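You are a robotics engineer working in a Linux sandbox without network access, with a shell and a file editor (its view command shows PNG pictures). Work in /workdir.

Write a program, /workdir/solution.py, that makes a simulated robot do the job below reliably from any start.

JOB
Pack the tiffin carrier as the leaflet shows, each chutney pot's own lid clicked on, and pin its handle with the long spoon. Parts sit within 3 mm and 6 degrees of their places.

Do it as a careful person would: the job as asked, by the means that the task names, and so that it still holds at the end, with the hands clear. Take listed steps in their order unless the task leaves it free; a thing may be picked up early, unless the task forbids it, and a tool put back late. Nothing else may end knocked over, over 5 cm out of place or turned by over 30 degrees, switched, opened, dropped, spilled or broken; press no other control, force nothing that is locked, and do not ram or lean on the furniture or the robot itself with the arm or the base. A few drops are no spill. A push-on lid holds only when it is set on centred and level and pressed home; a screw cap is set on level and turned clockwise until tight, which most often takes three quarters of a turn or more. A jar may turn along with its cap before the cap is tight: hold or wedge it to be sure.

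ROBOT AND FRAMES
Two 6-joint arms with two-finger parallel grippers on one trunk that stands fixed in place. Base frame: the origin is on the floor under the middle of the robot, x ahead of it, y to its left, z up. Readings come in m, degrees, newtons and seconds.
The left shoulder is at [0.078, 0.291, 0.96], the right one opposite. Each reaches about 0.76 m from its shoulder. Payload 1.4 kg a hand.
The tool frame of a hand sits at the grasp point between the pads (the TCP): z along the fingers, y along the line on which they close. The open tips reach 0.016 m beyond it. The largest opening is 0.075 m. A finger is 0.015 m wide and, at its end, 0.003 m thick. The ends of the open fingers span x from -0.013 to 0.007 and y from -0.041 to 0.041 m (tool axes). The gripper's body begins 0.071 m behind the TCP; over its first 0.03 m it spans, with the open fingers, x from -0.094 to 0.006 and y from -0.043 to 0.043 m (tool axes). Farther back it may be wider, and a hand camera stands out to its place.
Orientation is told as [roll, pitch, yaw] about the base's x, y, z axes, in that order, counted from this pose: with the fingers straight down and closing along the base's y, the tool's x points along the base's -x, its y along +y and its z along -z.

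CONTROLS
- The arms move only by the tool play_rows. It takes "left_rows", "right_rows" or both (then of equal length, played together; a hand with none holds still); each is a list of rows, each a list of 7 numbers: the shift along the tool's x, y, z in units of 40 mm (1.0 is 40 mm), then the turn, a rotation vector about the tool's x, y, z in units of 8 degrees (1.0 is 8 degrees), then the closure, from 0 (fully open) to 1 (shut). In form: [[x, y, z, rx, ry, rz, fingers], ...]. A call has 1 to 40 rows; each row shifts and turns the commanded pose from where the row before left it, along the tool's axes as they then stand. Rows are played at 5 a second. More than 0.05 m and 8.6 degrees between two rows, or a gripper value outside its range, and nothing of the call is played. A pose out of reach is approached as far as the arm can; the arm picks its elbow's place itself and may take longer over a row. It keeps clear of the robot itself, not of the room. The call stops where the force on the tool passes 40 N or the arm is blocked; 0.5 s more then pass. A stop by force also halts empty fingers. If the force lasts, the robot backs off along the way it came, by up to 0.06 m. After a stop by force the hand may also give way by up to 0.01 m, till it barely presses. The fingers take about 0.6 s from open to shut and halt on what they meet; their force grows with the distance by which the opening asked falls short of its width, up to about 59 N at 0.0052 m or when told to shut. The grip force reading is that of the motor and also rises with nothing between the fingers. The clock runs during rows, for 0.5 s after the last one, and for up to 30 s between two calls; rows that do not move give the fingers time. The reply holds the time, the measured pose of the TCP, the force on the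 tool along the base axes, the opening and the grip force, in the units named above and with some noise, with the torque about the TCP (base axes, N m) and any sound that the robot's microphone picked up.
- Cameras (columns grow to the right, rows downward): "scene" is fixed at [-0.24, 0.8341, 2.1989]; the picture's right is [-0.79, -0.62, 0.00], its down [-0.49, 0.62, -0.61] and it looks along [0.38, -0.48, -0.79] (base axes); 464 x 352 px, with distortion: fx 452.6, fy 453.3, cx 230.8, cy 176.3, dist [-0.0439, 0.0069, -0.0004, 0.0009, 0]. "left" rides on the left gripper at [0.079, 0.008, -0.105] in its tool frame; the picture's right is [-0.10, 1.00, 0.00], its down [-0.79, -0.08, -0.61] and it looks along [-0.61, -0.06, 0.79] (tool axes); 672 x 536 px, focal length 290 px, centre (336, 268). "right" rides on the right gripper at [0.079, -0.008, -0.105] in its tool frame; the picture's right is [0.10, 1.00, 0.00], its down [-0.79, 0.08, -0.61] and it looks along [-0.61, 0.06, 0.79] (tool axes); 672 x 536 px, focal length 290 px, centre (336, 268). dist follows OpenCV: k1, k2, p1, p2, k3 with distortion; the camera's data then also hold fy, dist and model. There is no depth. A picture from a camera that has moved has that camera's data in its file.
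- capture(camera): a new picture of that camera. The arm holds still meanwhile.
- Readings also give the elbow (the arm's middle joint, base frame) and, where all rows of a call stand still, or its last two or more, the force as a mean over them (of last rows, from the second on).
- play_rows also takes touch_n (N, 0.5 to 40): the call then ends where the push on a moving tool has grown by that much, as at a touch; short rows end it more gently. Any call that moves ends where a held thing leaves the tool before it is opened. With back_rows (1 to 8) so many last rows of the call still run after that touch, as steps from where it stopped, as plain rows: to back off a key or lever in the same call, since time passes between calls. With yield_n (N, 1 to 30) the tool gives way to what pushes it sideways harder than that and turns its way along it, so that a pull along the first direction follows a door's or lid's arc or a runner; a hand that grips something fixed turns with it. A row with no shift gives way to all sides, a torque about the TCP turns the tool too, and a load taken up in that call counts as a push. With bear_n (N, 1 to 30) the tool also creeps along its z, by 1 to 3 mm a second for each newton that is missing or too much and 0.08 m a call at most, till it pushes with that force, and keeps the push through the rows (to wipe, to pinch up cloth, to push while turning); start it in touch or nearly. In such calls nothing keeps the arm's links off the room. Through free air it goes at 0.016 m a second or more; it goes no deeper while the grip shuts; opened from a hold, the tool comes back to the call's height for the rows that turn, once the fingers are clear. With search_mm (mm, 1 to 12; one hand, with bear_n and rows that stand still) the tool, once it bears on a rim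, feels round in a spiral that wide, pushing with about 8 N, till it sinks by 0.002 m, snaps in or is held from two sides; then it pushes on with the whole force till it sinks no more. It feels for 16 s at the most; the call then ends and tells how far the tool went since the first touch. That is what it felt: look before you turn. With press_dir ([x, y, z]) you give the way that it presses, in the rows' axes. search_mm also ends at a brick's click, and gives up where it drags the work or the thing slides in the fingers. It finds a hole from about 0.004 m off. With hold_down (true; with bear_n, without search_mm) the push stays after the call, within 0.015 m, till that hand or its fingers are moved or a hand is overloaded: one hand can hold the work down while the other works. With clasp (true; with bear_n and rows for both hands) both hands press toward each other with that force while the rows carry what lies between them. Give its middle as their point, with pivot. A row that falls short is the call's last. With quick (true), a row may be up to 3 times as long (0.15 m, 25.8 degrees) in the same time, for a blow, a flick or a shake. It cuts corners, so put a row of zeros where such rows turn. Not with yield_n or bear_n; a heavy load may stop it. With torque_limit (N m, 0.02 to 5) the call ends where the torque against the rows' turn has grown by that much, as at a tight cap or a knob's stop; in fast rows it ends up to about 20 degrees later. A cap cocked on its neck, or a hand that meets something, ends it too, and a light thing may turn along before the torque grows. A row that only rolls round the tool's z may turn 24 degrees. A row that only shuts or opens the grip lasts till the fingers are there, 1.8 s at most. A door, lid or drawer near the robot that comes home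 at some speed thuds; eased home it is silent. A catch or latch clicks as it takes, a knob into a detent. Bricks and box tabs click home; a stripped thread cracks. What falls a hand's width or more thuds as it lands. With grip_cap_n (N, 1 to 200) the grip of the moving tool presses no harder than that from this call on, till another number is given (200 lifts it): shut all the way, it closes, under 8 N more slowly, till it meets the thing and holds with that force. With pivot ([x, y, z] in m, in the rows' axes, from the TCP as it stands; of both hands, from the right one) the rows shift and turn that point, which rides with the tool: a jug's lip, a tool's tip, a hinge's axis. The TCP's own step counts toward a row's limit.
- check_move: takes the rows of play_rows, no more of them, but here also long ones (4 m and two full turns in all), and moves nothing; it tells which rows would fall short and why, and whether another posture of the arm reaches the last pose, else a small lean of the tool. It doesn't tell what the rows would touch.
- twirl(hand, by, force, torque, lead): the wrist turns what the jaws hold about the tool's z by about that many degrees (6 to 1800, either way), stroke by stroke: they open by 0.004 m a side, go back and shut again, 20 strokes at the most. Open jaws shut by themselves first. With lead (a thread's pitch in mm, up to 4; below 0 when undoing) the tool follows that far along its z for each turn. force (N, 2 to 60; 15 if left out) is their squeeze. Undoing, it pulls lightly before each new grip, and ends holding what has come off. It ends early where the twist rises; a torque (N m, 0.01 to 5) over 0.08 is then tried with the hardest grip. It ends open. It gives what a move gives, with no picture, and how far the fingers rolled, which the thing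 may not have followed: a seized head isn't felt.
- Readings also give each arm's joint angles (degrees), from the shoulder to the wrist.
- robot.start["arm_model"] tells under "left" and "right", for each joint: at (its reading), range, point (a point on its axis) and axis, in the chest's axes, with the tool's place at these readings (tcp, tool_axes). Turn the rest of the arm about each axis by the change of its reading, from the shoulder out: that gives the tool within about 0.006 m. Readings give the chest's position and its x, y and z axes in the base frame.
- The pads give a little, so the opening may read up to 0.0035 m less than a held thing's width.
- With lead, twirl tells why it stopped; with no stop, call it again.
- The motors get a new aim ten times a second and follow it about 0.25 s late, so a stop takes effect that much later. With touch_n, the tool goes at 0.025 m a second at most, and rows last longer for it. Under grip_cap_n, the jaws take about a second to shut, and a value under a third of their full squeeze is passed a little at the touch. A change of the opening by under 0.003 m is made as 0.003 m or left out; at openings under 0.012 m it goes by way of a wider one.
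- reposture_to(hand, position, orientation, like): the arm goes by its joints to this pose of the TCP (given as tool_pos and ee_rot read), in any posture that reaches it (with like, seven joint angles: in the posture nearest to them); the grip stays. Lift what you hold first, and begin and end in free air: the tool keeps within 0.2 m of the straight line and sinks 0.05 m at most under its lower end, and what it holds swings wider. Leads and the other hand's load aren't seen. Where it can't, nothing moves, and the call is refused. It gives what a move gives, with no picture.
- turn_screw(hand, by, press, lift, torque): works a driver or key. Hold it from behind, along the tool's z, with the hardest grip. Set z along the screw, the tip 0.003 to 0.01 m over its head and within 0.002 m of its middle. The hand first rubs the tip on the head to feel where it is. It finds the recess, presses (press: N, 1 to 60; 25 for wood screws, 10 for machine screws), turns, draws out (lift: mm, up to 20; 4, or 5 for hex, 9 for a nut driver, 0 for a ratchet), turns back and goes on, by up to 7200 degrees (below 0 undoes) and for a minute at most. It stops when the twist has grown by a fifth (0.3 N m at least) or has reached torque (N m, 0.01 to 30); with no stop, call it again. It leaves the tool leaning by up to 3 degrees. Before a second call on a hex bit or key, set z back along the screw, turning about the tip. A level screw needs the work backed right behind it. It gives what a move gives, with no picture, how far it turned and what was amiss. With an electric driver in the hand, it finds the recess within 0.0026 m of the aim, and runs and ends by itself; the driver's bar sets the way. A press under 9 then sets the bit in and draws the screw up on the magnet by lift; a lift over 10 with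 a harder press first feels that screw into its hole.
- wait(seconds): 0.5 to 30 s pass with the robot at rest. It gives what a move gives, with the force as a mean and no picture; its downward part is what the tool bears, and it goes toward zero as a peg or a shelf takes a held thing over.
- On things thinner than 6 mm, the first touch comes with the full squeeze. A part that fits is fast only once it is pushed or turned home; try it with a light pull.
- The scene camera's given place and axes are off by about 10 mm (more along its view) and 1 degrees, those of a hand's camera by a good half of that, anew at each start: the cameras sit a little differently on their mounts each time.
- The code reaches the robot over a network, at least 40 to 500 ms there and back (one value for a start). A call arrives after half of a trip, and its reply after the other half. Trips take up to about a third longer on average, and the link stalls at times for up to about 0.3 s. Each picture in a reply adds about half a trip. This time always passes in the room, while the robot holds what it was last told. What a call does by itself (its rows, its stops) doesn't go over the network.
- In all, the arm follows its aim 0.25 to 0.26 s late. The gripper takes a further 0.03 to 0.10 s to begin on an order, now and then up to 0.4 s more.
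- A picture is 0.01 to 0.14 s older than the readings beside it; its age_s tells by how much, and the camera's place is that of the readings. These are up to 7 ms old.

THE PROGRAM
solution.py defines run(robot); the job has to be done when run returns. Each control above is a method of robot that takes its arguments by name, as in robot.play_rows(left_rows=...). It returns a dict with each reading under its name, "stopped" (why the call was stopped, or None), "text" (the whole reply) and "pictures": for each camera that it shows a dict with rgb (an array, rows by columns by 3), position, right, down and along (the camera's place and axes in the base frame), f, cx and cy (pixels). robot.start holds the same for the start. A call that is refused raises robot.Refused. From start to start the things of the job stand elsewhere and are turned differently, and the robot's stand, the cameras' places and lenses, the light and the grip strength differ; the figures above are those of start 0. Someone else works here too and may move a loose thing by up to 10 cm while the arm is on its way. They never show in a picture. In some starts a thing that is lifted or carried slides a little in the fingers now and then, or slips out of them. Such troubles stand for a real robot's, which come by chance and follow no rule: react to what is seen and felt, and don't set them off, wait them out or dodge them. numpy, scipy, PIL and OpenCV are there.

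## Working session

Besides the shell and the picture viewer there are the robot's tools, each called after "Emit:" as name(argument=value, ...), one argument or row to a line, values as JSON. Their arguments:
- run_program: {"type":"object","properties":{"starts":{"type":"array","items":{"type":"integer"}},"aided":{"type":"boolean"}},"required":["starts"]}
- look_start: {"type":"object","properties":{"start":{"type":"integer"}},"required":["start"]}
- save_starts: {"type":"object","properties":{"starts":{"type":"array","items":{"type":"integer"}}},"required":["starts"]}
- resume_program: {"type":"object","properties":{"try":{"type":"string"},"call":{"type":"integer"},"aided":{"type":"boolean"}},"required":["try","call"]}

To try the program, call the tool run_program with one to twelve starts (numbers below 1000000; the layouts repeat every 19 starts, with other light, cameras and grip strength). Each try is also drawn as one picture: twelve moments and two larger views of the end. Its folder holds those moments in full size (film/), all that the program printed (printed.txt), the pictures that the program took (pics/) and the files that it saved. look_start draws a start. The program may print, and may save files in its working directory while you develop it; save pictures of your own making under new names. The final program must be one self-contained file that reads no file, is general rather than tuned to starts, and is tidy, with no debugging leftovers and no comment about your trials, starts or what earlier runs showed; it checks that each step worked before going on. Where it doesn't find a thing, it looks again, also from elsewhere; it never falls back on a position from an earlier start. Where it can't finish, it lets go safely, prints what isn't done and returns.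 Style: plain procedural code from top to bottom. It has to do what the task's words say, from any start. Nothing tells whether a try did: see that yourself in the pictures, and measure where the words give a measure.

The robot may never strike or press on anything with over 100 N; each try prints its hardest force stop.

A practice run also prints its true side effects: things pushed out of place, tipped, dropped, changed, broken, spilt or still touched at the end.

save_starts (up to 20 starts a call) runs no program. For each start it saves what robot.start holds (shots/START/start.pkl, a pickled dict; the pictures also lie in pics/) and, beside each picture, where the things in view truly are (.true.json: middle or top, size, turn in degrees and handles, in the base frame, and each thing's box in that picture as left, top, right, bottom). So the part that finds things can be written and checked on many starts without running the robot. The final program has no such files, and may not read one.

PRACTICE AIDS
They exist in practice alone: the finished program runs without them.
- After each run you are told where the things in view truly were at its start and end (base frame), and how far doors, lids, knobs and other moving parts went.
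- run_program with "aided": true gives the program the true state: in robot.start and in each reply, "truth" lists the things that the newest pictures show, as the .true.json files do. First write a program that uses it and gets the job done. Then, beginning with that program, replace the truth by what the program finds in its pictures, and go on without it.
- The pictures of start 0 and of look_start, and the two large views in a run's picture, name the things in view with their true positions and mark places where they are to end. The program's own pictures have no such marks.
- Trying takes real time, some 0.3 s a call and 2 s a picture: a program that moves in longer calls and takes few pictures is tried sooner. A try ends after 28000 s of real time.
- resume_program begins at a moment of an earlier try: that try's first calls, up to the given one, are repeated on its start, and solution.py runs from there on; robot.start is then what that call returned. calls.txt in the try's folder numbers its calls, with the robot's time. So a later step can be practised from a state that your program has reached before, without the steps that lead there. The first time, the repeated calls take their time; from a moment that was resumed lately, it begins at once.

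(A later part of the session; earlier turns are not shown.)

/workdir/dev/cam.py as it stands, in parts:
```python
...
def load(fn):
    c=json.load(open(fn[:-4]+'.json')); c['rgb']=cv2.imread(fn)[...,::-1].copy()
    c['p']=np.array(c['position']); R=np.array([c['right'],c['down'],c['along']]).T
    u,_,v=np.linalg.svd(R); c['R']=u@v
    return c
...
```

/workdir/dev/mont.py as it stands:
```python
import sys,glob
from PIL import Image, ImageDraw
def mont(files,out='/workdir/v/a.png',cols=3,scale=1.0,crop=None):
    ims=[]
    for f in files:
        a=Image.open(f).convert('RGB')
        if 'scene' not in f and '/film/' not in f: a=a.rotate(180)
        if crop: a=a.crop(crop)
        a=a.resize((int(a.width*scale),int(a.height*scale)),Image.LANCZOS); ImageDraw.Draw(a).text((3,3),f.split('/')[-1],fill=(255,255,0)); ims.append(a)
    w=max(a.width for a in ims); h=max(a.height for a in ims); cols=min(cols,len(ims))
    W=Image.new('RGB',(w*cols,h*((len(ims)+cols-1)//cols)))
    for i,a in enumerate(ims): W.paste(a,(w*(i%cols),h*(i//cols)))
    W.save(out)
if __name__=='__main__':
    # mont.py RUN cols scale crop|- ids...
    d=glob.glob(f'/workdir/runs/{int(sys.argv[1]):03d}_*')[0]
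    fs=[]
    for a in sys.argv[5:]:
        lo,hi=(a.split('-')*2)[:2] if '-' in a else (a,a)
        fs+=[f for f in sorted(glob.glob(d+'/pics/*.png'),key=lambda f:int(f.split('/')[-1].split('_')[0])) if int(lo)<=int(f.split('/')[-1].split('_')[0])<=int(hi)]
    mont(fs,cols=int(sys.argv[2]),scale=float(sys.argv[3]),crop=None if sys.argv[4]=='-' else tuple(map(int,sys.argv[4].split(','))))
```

```bash
cd /workdir/dev; cut -c1-230 ../runs/008_start13/log.txt | sed -n 2,9p; python3 -c "
from mont import *
mont(sorted(glob.glob('../runs/008_start13/pics/*.png'))[5:],crop=(100,200,600,536),cols=4)"
```

```text
left cmd [0.571  0.1125 0.96  ] [  0. -35.   0.] err [-0.6 -0.8  3.2] [-0.2  0.  -0.2] F [3.6, -1.6, 1.3] J [22.5, 42.3, 0.0, 54.3, 50.4, 102.4, 18.7] open 0.075 0.0 stop None t 4.6
left cmd [0.571  0.1125 0.88  ] [  0. -35.   0.] err [ 0.8 -1.   6.3] [-0.4 -0.4 -0.2] F [0.4, 0.3, 1.1] J [22.5, 42.9, 0.0, 71.0, 32.7, 102.4, 18.8] open 0.075 0.2 stop None t 7.1
left cmd [0.571  0.1125 0.88  ] [  0. -35.   0.] err [ 3.7 -5.   7.3] [-1.7 -1.1 -0.1] F [0.0, -0.7, 0.0] J [22.5, 42.9, 0.0, 71.2, 31.5, 101.7, 19.4] open 0.0028 51.1 stop None t 10.1
left cmd [0.571  0.1125 0.905 ] [  0. -35.   0.] err [ -7.2   2.  -11.3] [ 0.4  2.1 -0.2] F [-0.4, 1.1, -2.3] J [22.5, 42.8, 0.0, 68.4, 37.9, 102.3, 18.8] open 0.0028 51.5 stop None t 13.2
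left cmd [0.41   0.1125 0.905 ] [  0. -35.  20.] err [-3.1  3.7 -9.4] [ 1.1  1.8 -0.7] F [0.5, -1.1, -1.7] J [35.0, 17.2, 0.0, 106.1, 36.6, 117.7, 48.8] open 0.0028 50.7 stop None t 18.6
left cmd [0.41   0.1125 0.875 ] [  0. -35.  20.] err [ 4.3 -2.2 10.8] [-1.  -1.  -0.1] F [-1.0, 1.6, 4.1] J [35.0, 17.4, 0.0, 109.1, 30.2, 117.8, 49.5] open 0.0028 51.2 stop None t 22.2
left cmd [0.41   0.1125 0.875 ] [  0. -35.  20.] err [ 3.5 -1.7  7.3] [-0.6 -0.7 -0.1] F [0.5, -0.1, 0.6] J [35.0, 17.9, 0.0, 109.1, 30.3, 117.9, 49.5] open 0.0376 0.1 stop None t 24.3
left cmd [0.41   0.1125 0.97  ] [  0. -35.  20.] err [-0.5  0.8 -4.3] [ 0.1  0.5 -0.1] F [-0.8, -0.4, -0.7] J [35.1, 13.6, 0.0, 94.7, 50.2, 117.8, 49.5] open 0.0376 0.1 stop None t 27.2
```

View /workdir/v/a.png

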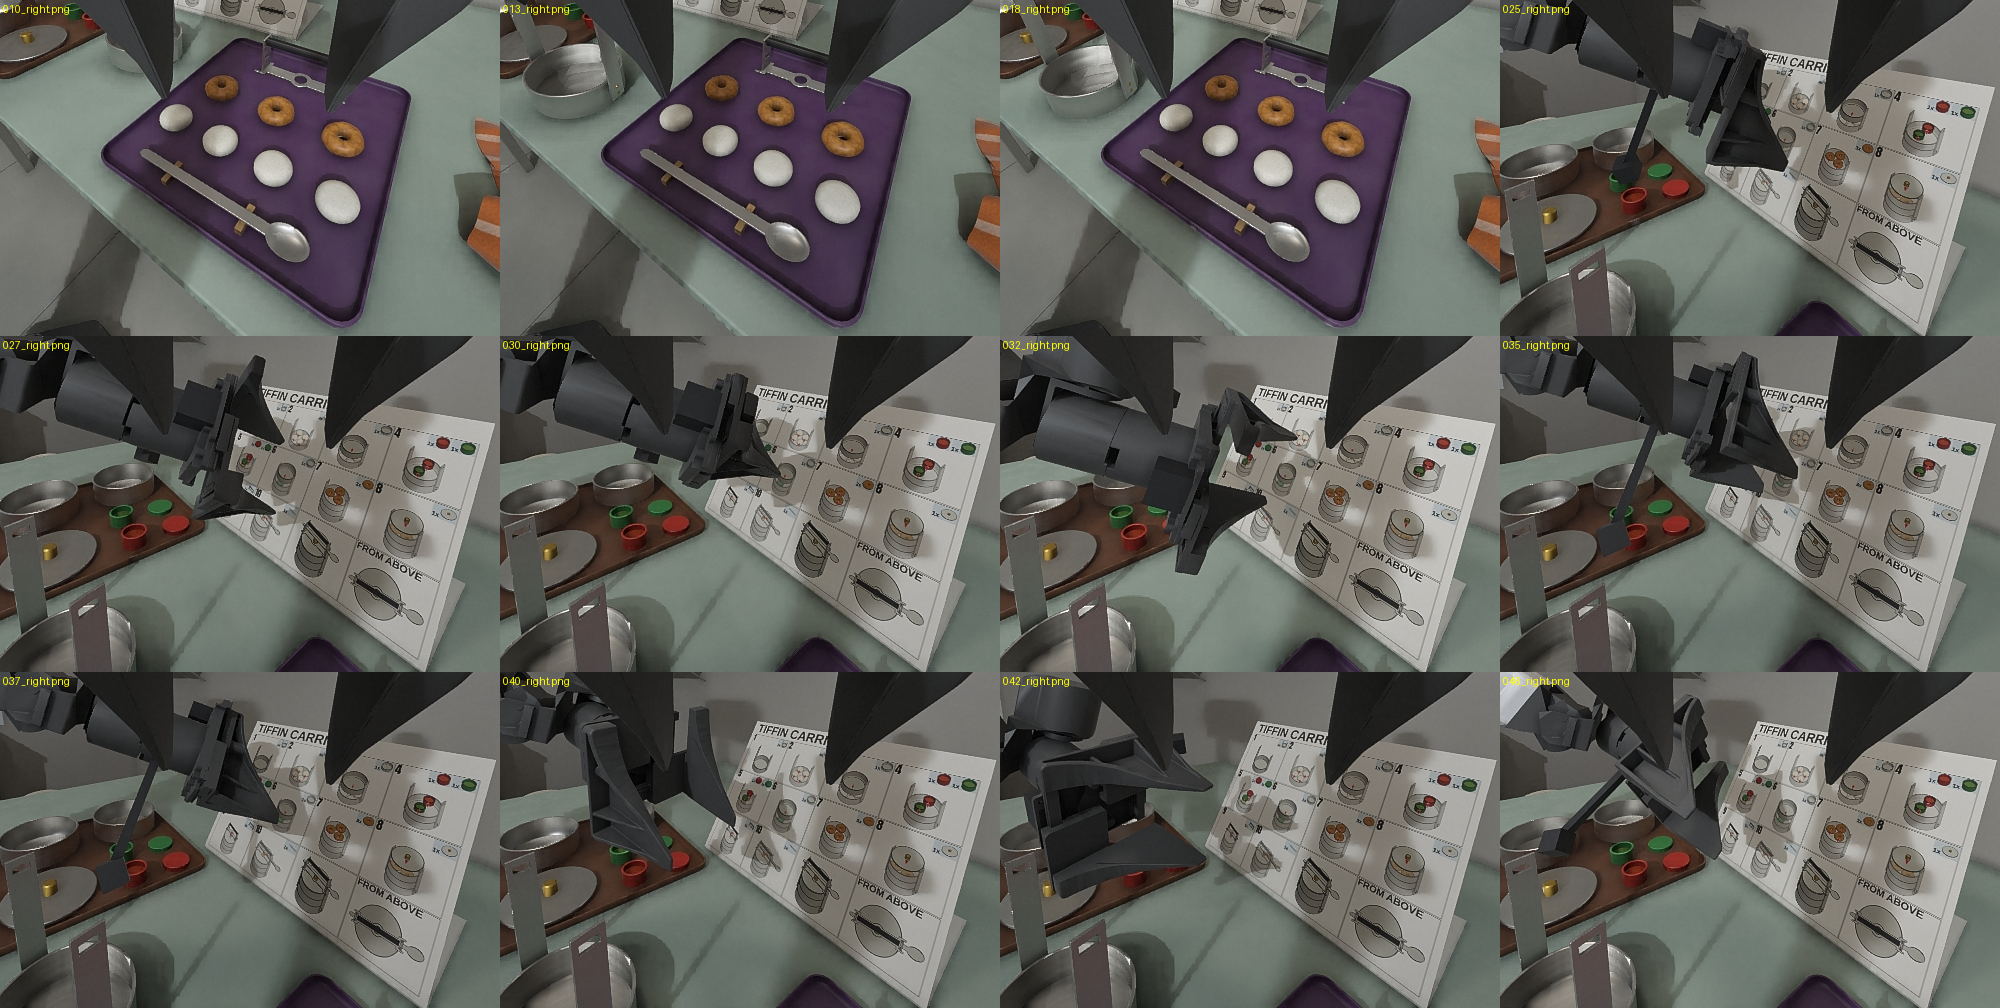

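```bash
cd /workdir/dev
cat > kin2.py <<'E'
import numpy as np
import cv2
from scipy.spatial.transform import Rotation

SIDE = {"left": 1, "right": -1}
LIMITS = np.array([[-148, 173], [-88, 118], [20, 175], [-88, 88], [2, 178], [-118, 118]], float)
DOWN = np.diag([-1.0, 1.0, -1.0])


def pose(p=(0, 0, 0), R=np.eye(3)):
    p = np.asarray(p, float)
    T = np.zeros(np.broadcast_shapes(p.shape[:-1], R.shape[:-2]) + (4, 4))
    T[..., :3, :3], T[..., :3, 3], T[..., 3, 3] = R, p, 1
    return T


def turn(v):
    return Rotation.from_rotvec(v, degrees=True).as_matrix()


def turn_of(R):
    return Rotation.from_matrix(R).as_rotvec(degrees=True)


def joints(hand, T):
    s, x, z = SIDE[hand], T[..., :3, 0], T[..., :3, 2]
    wrist = T[..., :3, 3] - 166.3 * z - 44 * x - [60, 300 * s, 960]
    heading = np.arctan2(wrist[..., 1], wrist[..., 0])
    c, n = np.cos(heading), np.sin(heading)
    dip = np.arctan2(-z[..., 2], z[..., 0] * c + z[..., 1] * n)
    swing = np.arcsin(np.clip(z[..., 1] * c - z[..., 0] * n, -1, 1))
    out = np.hypot(wrist[..., 0], wrist[..., 1]) - 20 - 74 * np.cos(dip)
    up = wrist[..., 2] + 74 * np.sin(dip)
    upper, fore = 264, np.hypot(245, 60)
    bend = np.arccos(np.clip((out**2 + up**2 - upper**2 - fore**2) / (2 * upper * fore), -1, 1))
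    shoulder = np.arctan2(out, up) - np.arctan2(fore * np.sin(bend), upper + fore * np.cos(bend))
    elbow = bend + np.arctan2(60, 245)
    x0 = -np.stack([np.sin(dip) * c, np.sin(dip) * n, np.cos(dip)], -1)
    roll = np.arctan2((np.cross(x0, x) * z).sum(-1), (x0 * x).sum(-1))
    return np.degrees(np.stack([-s * heading, shoulder, elbow, dip + np.pi / 2 - shoulder - elbow,
                                np.pi / 2 + s * swing, -s * roll], -1))


def chain(hand, q):
    s = SIDE[hand]
    p, R, axes, points = np.array([60.0, 300 * s, 960]), np.eye(3), [], []
    own = np.array([[0, 0, -s], [0, 1, 0], [0, 1, 0], [0, 1, 0], [0, 0, s], [-s, 0, 0]])
    links = [[20, 0, 0], [0, 0, 264], [245, 0, 60], [74, 0, 0], [0, 0, 0], [166.3, 0, -44]]
    for axis, Q, link in zip(own, turn(own * (q - [0, 0, 90, 0, 90, 0])[:, None]), links):
        axes.append(R @ axis)
        points.append(p)
        R = R @ Q
        p = p + R @ link
    return pose(p, R @ [[0, 0, 1], [0, 1, 0], [-1, 0, 0]]), np.array(axes), np.array(points)


def facing(heading, lean, tilt=0):
    angles = np.stack(np.broadcast_arrays(heading, tilt, -np.asarray(lean)), -1)
    return Rotation.from_euler("ZXY", angles, degrees=True).as_matrix() @ DOWN
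E
cat > e7.py <<'E'
import pickle,time
np.set_printoptions(precision=2, suppress=True, linewidth=200)
def rd(r,h): return pose(np.array(r[h+'_tool_pos'])*1000,Rotation.from_euler('xyz',r[h+'_ee_rot'],degrees=True).as_matrix()@DOWN)
def between(A,B,n):
    v=turn_of(A[:3,:3].T@B[:3,:3]); f=np.arange(1,n+1)[:,None]/n
    return pose(A[:3,3]+f*(B[:3,3]-A[:3,3]),A[:3,:3]@turn(f*v))
def run(robot):
    h='right'; st=dict(c=rd(robot.start,h),m=rd(robot.start,h)); L=[]; t0=time.time()
    def send(Ts):
        rows=[]
        for T in Ts:
            D=np.linalg.inv(st['c'])@T; rows.append([*map(float,D[:3,3]/40),*map(float,turn_of(D[:3,:3])/8),0.0]); st['c']=T
        r=robot.play_rows(right_rows=rows); st['m']=rd(r,h); L.append((st['c'],st['m'],r['clock'],st.get('tag')))
    T0=pose([430,-150,860],facing(20,20)); send(between(st['c'],T0,14)); d=np.array([.17,.55,.42,.38,.28,.27])
    for i in range(12):
        st['tag']='tiny'; send([pose([0,0,0.02*(-1)**i])@st['c']]); print((st['m']-T0)[:3,3],file=open('o.txt','a'))
    for strat in 'ABC':
        rng=np.random.default_rng(0); out=[]
        for k in range(20):
            G=pose(T0[:3,3]+rng.uniform(-8,8,3),turn(rng.uniform(-1,1,3))@T0[:3,:3]); qg=joints(h,G); es=[]; boost=np.ones(6); last=np.zeros(6)
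            for it in range(8):
                st['tag']=(strat,k,it)
                q=joints(h,st['m']); e=qg-q; qc=joints(h,st['c'])
                if it==0: qc=qg+d*np.clip(e/0.1,-1,1)
                elif strat=='A': qc=qc+e*1.0
                else:
                    _,ax,pt=chain(h,q); J=np.r_[np.cross(ax,st['m'][:3,3]-pt).T*np.pi/180,ax.T*1.0]
                    if strat=='B': use=abs(e)*np.linalg.norm(J,axis=0)>0.25; dq=e*use
                    else:
                        best=None
                        for m in range(1,64):
                            use=np.array([m>>j&1 for j in range(6)],bool); x=np.linalg.solve(J[:,use].T@J[:,use]+0.1*np.eye(use.sum()),J[:,use].T@J@e)
                            cost=((J[:,use]@x-J@e)**2).sum()+0.1*x@x+((J[:,use]*0.05)**2).sum()
                            if best is None or cost<best[0]: dq=np.zeros(6); dq[use]=x; best=(cost,dq)
                        dq=best[1]
                    sg=np.sign(dq); boost=np.where(sg==last,boost+0.2,0.7); last=sg
                    qc=q+dq+sg*d*boost
                send(between(st['c'],chain(h,qc)[0],3 if it==0 else 1))
                es.append([np.linalg.norm((st['m']-G)[:2,3]),abs((st['m']-G)[2,3]),np.linalg.norm(turn_of(st['m'][:3,:3]@G[:3,:3].T))])
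            out.append(es)
        out=np.array(out); print(strat,'xy',np.sqrt((out[...,0]**2).mean(0)),'z',np.sqrt((out[...,1]**2).mean(0)),'rot',out[...,2].mean().round(2),'done',(np.minimum.accumulate(np.maximum(out[...,0],out[...,1]*.7),1)<0.5).mean(0))
    pickle.dump(L,open('L.pkl','wb')); print(time.time()-t0)
E
cat kin2.py e7.py > ../solution.py; python3 -c "
from kin2 import *
T=pose([430,-150,860],facing(20,20,5))
for h in SIDE: print(joints(h,T),abs(chain(h,joints(h,T))[0]-T).max())"
```

```text
[ 52.47139444  75.75777811  13.76078511  88.95694329 110.53660328
  71.31302503] 55.1003782861513
[ 19.92154601  23.91164297 103.49391637  32.53020473  85.27531695
   1.64000271] 2.2737367544323206e-13
```

Emit:
run_program(
  starts=[13,18],
  aided=true,
)

```text
start 13: the program ran to its end; ended at 585 s after 493 calls; force stops 0; side effects: none; picture: runs/009_start13/film.png
truly, at the start (base frame, m): tiffin carrier middle [0.566, 0.041, 0.826], turned -90.0 degrees; idli middle [0.448, -0.119, 0.753], turned -88.0 degrees; idli middle [0.45, -0.195, 0.753], turned -88.0 degrees; idli middle [0.452, -0.271, 0.753], turned -88.0 degrees; idli middle [0.455, -0.347, 0.753], turned -88.0 degrees; steel tier middle [0.436, 0.428, 0.767], turned -90.0 degrees; steel tier middle [0.602, 0.428, 0.767], turned -90.0 degrees; mint chutney pot middle [0.56, 0.31, 0.757], turned -90.0 degrees; tomato chutney pot middle [0.56, 0.234, 0.757], turned -90.0 degrees; vada middle [0.534, -0.136, 0.754], turned -88.0 degrees; vada middle [0.537, -0.231, 0.754], turned -88.0 degrees; vada middle [0.54, -0.326, 0.754], turned -88.0 degrees; tiffin lid middle [0.436, 0.272, 0.757], turned -90.0 degrees; carrying handle middle [0.629, -0.228, 0.777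], turned -88.0 degrees; long tiffin spoon middle [0.384, -0.234, 0.754], turned -88.0 degrees; green pot lid middle [0.64, 0.31, 0.749], turned -90.0 degrees
truly, at the end (base frame, m): tiffin carrier middle [0.566, 0.041, 0.826], turned -90.0 degrees; idli middle [0.448, -0.119, 0.753], turned -88.0 degrees; idli middle [0.45, -0.195, 0.753], turned -88.0 degrees; idli middle [0.452, -0.271, 0.753], turned -88.0 degrees; idli middle [0.455, -0.347, 0.753], turned -88.0 degrees; steel tier middle [0.436, 0.428, 0.767], turned -90.0 degrees; steel tier middle [0.602, 0.428, 0.767], turned -90.0 degrees; mint chutney pot middle [0.56, 0.31, 0.757], turned -90.0 degrees; tomato chutney pot middle [0.56, 0.234, 0.757], turned -90.0 degrees; vada middle [0.534, -0.136, 0.754], turned -88.0 degrees; vada middle [0.537, -0.231, 0.754], turned -88.0 degrees; vada middle [0.54, -0.326, 0.754], turned -88.0 degrees; tiffin lid middle [0.436, 0.272, 0.757], turned -90.0 degrees; carrying handle middle [0.629, -0.228, 0.777], turned -88.0 degrees; long tiffin spoon middle [0.384, -0.234, 0.754], turned -88.0 degrees; green pot lid middle [0.64, 0.31, 0.749], turned -90.0 degrees
A xy [1.1  1.29 1.   1.15 0.9  1.12 1.12 1.  ] z [1.09 1.2  1.21 1.06 0.88 1.26 1.03 1.11] rot 0.26 done [0.15 0.2  0.25 0.3  0.45 0.55 0.6  0.6 ]
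B xy [1.42 1.14 0.95 0.94 1.28 1.45 1.16 1.29] z [1.32 0.89 0.85 0.77 1.03 1.41 1.46 1.57] rot 0.29 done [0.05 0.15 0.4  0.45 0.5  0.5  0.5  0.6 ]
C xy [1.48 1.16 1.11 1.04 0.98 1.39 1.05 1.14] z [1.72 1.12 1.13 0.81 0.82 1.07 0.9  0.81] rot 0.49 done [0.15 0.3  0.3  0.35 0.45 0.5  0.65 0.7 ]
349.27653646469116

start 18: the program ran to its end; ended at 551 s after 493 calls; force stops 0; side effects: none; picture: runs/009_start18/film.png
truly, at the start (base frame, m): tiffin carrier middle [0.524, 0.098, 0.826], turned -115.0 degrees; idli middle [0.452, -0.066, 0.753], turned -90.0 degrees; idli middle [0.452, -0.142, 0.753], turned -90.0 degrees; idli middle [0.452, -0.218, 0.753], turned -90.0 degrees; idli middle [0.452, -0.294, 0.753], turned -90.0 degrees; steel tier middle [0.438, 0.467, 0.767], turned -89.0 degrees; steel tier middle [0.604, 0.468, 0.767], turned -89.0 degrees; mint chutney pot middle [0.563, 0.35, 0.757], turned -89.0 degrees; tomato chutney pot middle [0.564, 0.274, 0.757], turned -89.0 degrees; vada middle [0.538, -0.085, 0.754], turned -90.0 degrees; vada middle [0.538, -0.18, 0.754], turned -90.0 degrees; vada middle [0.538, -0.275, 0.754], turned -90.0 degrees; tiffin lid middle [0.439, 0.311, 0.757], turned -89.0 degrees; carrying handle middle [0.63, -0.18, 0.777], turned -90.0 degrees; long tiffin spoon middle [0.385, -0.179, 0.754], turned -90.0 degrees; green pot lid middle [0.643, 0.35, 0.749], turned -89.0 degrees
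truly, at the end (base frame, m): tiffin carrier middle [0.524, 0.098, 0.826], turned -115.0 degrees; idli middle [0.452, -0.066, 0.753], turned -90.0 degrees; idli middle [0.452, -0.142, 0.753], turned -90.0 degrees; idli middle [0.452, -0.218, 0.753], turned -90.0 degrees; idli middle [0.452, -0.294, 0.753], turned -90.0 degrees; steel tier middle [0.438, 0.467, 0.767], turned -89.0 degrees; steel tier middle [0.604, 0.468, 0.767], turned -89.0 degrees; mint chutney pot middle [0.563, 0.35, 0.757], turned -89.0 degrees; tomato chutney pot middle [0.564, 0.274, 0.757], turned -89.0 degrees; vada middle [0.538, -0.085, 0.754], turned -90.0 degrees; vada middle [0.538, -0.18, 0.754], turned -90.0 degrees; vada middle [0.538, -0.275, 0.754], turned -90.0 degrees; tiffin lid middle [0.439, 0.311, 0.757], turned -89.0 degrees; carrying handle middle [0.63, -0.18, 0.777], turned -90.0 degrees; long tiffin spoon middle [0.385, -0.179, 0.754], turned -90.0 degrees; green pot lid middle [0.643, 0.35, 0.749], turned -89.0 degrees
A xy [1.42 1.28 1.09 1.12 1.05 1.06 0.98 0.66] z [1.29 0.95 1.42 1.13 0.93 1.03 0.74 0.63] rot 0.25 done [0.   0.   0.05 0.1  0.2  0.2  0.3  0.5 ]
B xy [1.92 1.57 1.46 1.29 1.61 1.59 1.65 1.78] z [1.16 0.62 0.67 0.77 1.19 1.09 1.47 1.23] rot 0.27 done [0.   0.   0.2  0.2  0.2  0.3  0.35 0.4 ]
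C xy [2.75 1.76 1.82 2.3  2.02 1.6  1.66 1.28] z [1.47 0.87 0.7  1.08 1.01 0.84 0.61 0.62] rot 0.33 done [0.   0.05 0.1  0.15 0.15 0.25 0.25 0.3 ]
326.86585307121277
```

```bash
cd /workdir; paste runs/009_start13/o.txt runs/009_start18/o.txt
```

```text
[0.2 0.8 2.2]	[-1.2 -0.5  0.4]
[0.2 0.8 2.2]	[-1.2 -0.5  0.4]
[0.1 0.8 2.1]	[-1.2 -0.5  0.4]
[0.1 0.7 2.1]	[-1.2 -0.4  0.5]
[0.1 0.7 2.1]	[-1.2 -0.4  0.5]
[0.1 0.7 2. ]	[-1.1 -0.4  0.5]
[0.1 0.6 2. ]	[-1.1 -0.3  0.5]
[0.1 0.6 2. ]	[-1.1 -0.3  0.5]
[-0.1  0.2  2.1]	[-1.1 -0.3  0.5]
[-0.1  0.1  2.1]	[-1.1 -0.3  0.5]
[-0.1  0.1  2.1]	[-1.  -0.2  0.5]
[-0.1  0.1  2. ]	[-1.  -0.2  0.5]
```

```bash
cd /workdir/dev; cat > an7.py <<'E'
from kin2 import *
import pickle
np.set_printoptions(precision=2, suppress=True, linewidth=200,sign=' ',floatmode='fixed')
L=pickle.load(open('../runs/009_start18/L.pkl','rb'))
qc=np.array([joints('right',l[0]) for l in L]); qm=np.array([joints('right',l[1]) for l in L])
for i in list(range(21,45))+list(range(181,197)):
    print(L[i][3][2],'dcmd',(L[i][0]-L[i-1][0])[:3,3].round(1),'ask',(qc[i]-qm[i-1])[:5],'got',(qm[i]-qm[i-1])[:5])
for st in (13,18):
    L=pickle.load(open(f'../runs/009_start{st}/L.pkl','rb'))
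    qc=np.array([joints('right',l[0]) for l in L]); qm=np.array([joints('right',l[1]) for l in L])
    for k in range(13,493,80): print(st,k,(qc-qm)[k:k+80].mean(0),np.mean([(l[0]-l[1])[:3,3] for l in L[k:k+80]],0))
E
python3 an7.py
```

```text
0 dcmd [-2.20  9.90 10.80] ask [ 0.61 -1.28 -1.36  1.42 -1.09] got [ 0.35 -0.96 -0.91  1.22 -0.86]
1 dcmd [ 0.30  0.80 -1.20] ask [ 0.36 -0.11 -0.48  0.02 -0.16] got [ 0.13  0.02 -0.01 -0.11  0.05]
2 dcmd [ 0.20 -0.20 -1.20] ask [ 0.18  0.09 -0.51  0.06 -0.21] got [ 0.02  0.07 -0.18  0.11  0.01]
3 dcmd [-0.20 -0.50 -1.50] ask [ 0.10  0.15 -0.17 -0.23 -0.21] got [ 0.02 -0.08  0.09 -0.20  0.02]
4 dcmd [-0.60 -0.80 -1.80] ask [-0.01  0.45 -0.19 -0.01 -0.25] got [-0.12  0.17  0.05 -0.14 -0.11]
5 dcmd [-0.70 -0.50 -0.50] ask [ 0.15  0.33 -0.23  0.29 -0.05] got [-0.16  0.02 -0.04  0.23  0.03]
6 dcmd [-0.50  1.00 -0.40] ask [ 0.50  0.34 -0.14 -0.01 -0.03] got [ 0.26  0.12  0.01 -0.03 -0.09]
7 dcmd [ 0.40 -0.90  0.40] ask [ 0.18  0.13 -0.10 -0.01  0.20] got [ 0.08 -0.08  0.09 -0.09  0.13]
0 dcmd [  4.90 -14.70   1.90] ask [-1.49  0.73 -1.58  2.00  0.83] got [-1.47  0.46 -1.04  1.62  0.59]
1 dcmd [ 0.70  1.40  2.40] ask [ 0.13  0.00 -0.66  0.37  0.21] got [ 0.22  0.09 -0.48  0.39  0.01]
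2 dcmd [ 0.20 -0.20  1.00] ask [-0.17 -0.45  0.18 -0.40  0.16] got [-0.27 -0.24  0.32 -0.48 -0.02]
3 dcmd [-1.00  1.40  0.60] ask [ 0.31 -0.34 -0.09  0.17  0.15] got [ 0.27  0.03 -0.11  0.39  0.05]
4 dcmd [ 0.70 -0.20  0.50] ask [-0.03 -0.52  0.17 -0.52  0.03] got [-0.02 -0.11 -0.01 -0.18 -0.00]
5 dcmd [-0.30 -0.40 -0.40] ask [-0.06 -0.45  0.35 -0.46 -0.03] got [-0.05 -0.00  0.00 -0.00 -0.02]
6 dcmd [-0.40 -0.10 -0.40] ask [-0.01 -0.48  0.50 -0.58 -0.07] got [ 0.04 -0.02  0.23 -0.21  0.01]
7 dcmd [ 0.10 -0.20  0.40] ask [-0.09 -0.48  0.21 -0.29 -0.16] got [-0.06 -0.25  0.40 -0.45 -0.05]
0 dcmd [ -9.90   6.90 -11.30] ask [ 1.64 -0.78  3.48 -3.20  0.89] got [ 1.48 -0.55  3.67 -3.29  0.67]
1 dcmd [ 1.10  0.40  0.50] ask [ 0.15  0.09 -0.81  0.56  0.17] got [ 0.07  0.05 -0.29  0.26  0.29]
2 dcmd [ 0.40  0.50 -0.40] ask [-0.01  0.32 -0.85  0.53 -0.47] got [-0.07  0.01 -0.30  0.18 -0.19]
3 dcmd [-0.60  0.20 -1.70] ask [ 0.03  0.57 -0.57  0.38 -0.44] got [-0.07  0.08 -0.01  0.03 -0.19]
4 dcmd [-0.40  0.20 -1.20] ask [ 0.16  0.67 -0.57  0.37 -0.21] got [ 0.10  0.10 -0.07  0.07  0.03]
5 dcmd [-0.10 -0.40 -0.70] ask [ 0.01  0.65 -0.44  0.25 -0.24] got [ 0.01  0.37 -0.23  0.36 -0.01]
6 dcmd [ 0.70 -0.20  0.90] ask [-0.05 -0.01  0.07 -0.53 -0.21] got [-0.04  0.09 -0.20 -0.30  0.00]
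7 dcmd [-1.50 -0.80  0.40] ask [-0.04 -0.49  0.75 -0.35 -0.19] got [-0.07 -0.07  0.24 -0.07 -0.03]
0 dcmd [  4.10  10.40  17.50] ask [ 0.41 -1.32 -1.59  1.29 -1.15] got [ 0.31 -0.97 -1.24  1.27 -0.91]
1 dcmd [-1.70 -3.90 -9.20] ask [-0.19  0.58  0.37 -0.63  0.00] got [-0.05  0.24  0.48 -0.71  0.22]
2 dcmd [ 1.80  2.30  7.60] ask [ 0.00 -0.43 -0.71  0.62 -0.37] got [ 0.04 -0.10 -0.13  0.42 -0.10]
3 dcmd [ 2.00 -1.10 -4.40] ask [-0.17  0.45 -0.66 -0.34  0.00] got [-0.34  0.15 -0.17 -0.29 -0.13]
4 dcmd [-1.20  1.60  5.20] ask [ 0.40 -0.48 -0.57  0.48  0.00] got [ 0.23 -0.10 -0.28  0.28  0.05]
5 dcmd [-2.70 -0.90 -5.70] ask [ 0.20  0.00  0.46 -0.33  0.00] got [ 0.06 -0.03  0.54 -0.41  0.08]
6 dcmd [ 1.00 -1.00 -0.20] ask [ 0.00  0.42 -0.67  0.61  0.00] got [ 0.00  0.01 -0.18  0.58  0.08]
7 dcmd [ 2.90  2.10  3.60] ask [ 0.00 -0.00 -0.58 -0.50 -0.35] got [-0.01 -0.02 -0.11 -0.39 -0.21]
0 dcmd [  1.80 -15.10  -1.20] ask [-1.35  0.79 -1.63  2.10  0.87] got [-1.04  0.36 -1.14  1.92  0.85]
1 dcmd [ 2.60  3.20  6.10] ask [-0.26 -0.51 -0.37 -0.47 -0.46] got [-0.08 -0.13 -0.03 -0.44 -0.32]
2 dcmd [-2.00 -1.50 -2.50] ask [-0.21 -0.00 -0.42  0.50  0.00] got [-0.06 -0.01  0.09  0.22  0.01]
3 dcmd [ 1.20  1.60  0.70] ask [ 0.00  0.00 -0.60 -0.00  0.00] got [ 0.11  0.04 -0.38  0.25  0.04]
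4 dcmd [-2.80 -2.30 -3.70] ask [-0.23  0.00  0.54 -0.49  0.00] got [-0.10 -0.07  0.63 -0.46 -0.03]
5 dcmd [ 0.10  1.40 -0.00] ask [ 0.00  0.44 -0.68  0.50  0.00] got [ 0.03  0.02  0.11 -0.02  0.01]
6 dcmd [ 0.30 -0.90 -0.40] ask [-0.16  0.54 -0.87  0.60  0.00] got [-0.04  0.03 -0.02 -0.01 -0.01]
7 dcmd [ 0.60  1.20  3.70] ask [ 0.00 -0.00 -0.93  0.68  0.00] got [ 0.01 -0.07 -0.57  0.74  0.00]
13 13 [ 0.09 -0.15  0.05 -0.05  0.16  0.08] [ 0.11  0.24  0.79]
13 93 [ 0.08 -0.19  0.24 -0.17  0.21  0.08] [-0.36 -0.11  0.22]
13 173 [ 0.10 -0.42  0.47 -0.43  0.16  0.04] [-0.34  0.14  0.84]
13 253 [ 0.14 -0.41  0.56 -0.55  0.18  0.03] [-0.43  0.33  0.45]
13 333 [ 0.10 -0.17  0.52 -0.60  0.17  0.12] [-0.36  0.14 -0.91]
13 413 [ 0.11 -0.11  0.38 -0.52  0.13  0.21] [-0.07  0.55 -0.70]
18 13 [-0.00  0.05 -0.20  0.08 -0.05 -0.09] [ 0.67  0.33  0.58]
18 93 [-0.00  0.05 -0.18  0.00 -0.02 -0.04] [ 0.87  0.36  0.51]
18 173 [ 0.01  0.18 -0.33  0.04 -0.01 -0.02] [ 1.33  0.64  0.39]
18 253 [ 0.10  0.32 -0.39  0.03  0.02  0.04] [ 1.27  1.27 -0.26]
18 333 [ 0.11  0.32 -0.47  0.01  0.03  0.16] [ 1.75  1.56  0.12]
18 413 [ 0.10  0.46 -0.60  0.11  0.00  0.23] [ 1.80  1.72 -0.24]
```

```bash
cd /workdir; ls; ls dev runs; wc -l dev/*.py
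```

```text
dev
pics
runs
shots
solution.py
start0
tools_truth.py
v
dev:
an5.py
an7.py
base0.py
cam.py
cams1.pkl
e1.py
e2.py
e3.py
e4.py
e5.py
e6.py
e7.py
feas.py
fing.py
fit1.py
fit2.py
kin.py
kin2.py
leaf.py
ly.py
mont.py
vis0.py

runs:
002_start1
003_start0
004_start15
005_start1
005_start11
005_start5
006_start15
007_start13
007_start5
008_start13
009_start13
009_start18
   13 dev/an5.py
   11 dev/an7.py
   61 dev/base0.py
   14 dev/cam.py
   22 dev/e1.py
   37 dev/e2.py
   30 dev/e3.py
   21 dev/e4.py
   20 dev/e5.py
   22 dev/e6.py
   42 dev/e7.py
   48 dev/feas.py
   17 dev/fing.py
   49 dev/fit1.py
   31 dev/fit2.py
   37 dev/kin.py
   59 dev/kin2.py
   35 dev/leaf.py
    1 dev/ly.py
   21 dev/mont.py
   33 dev/vis0.py
  624 total
```

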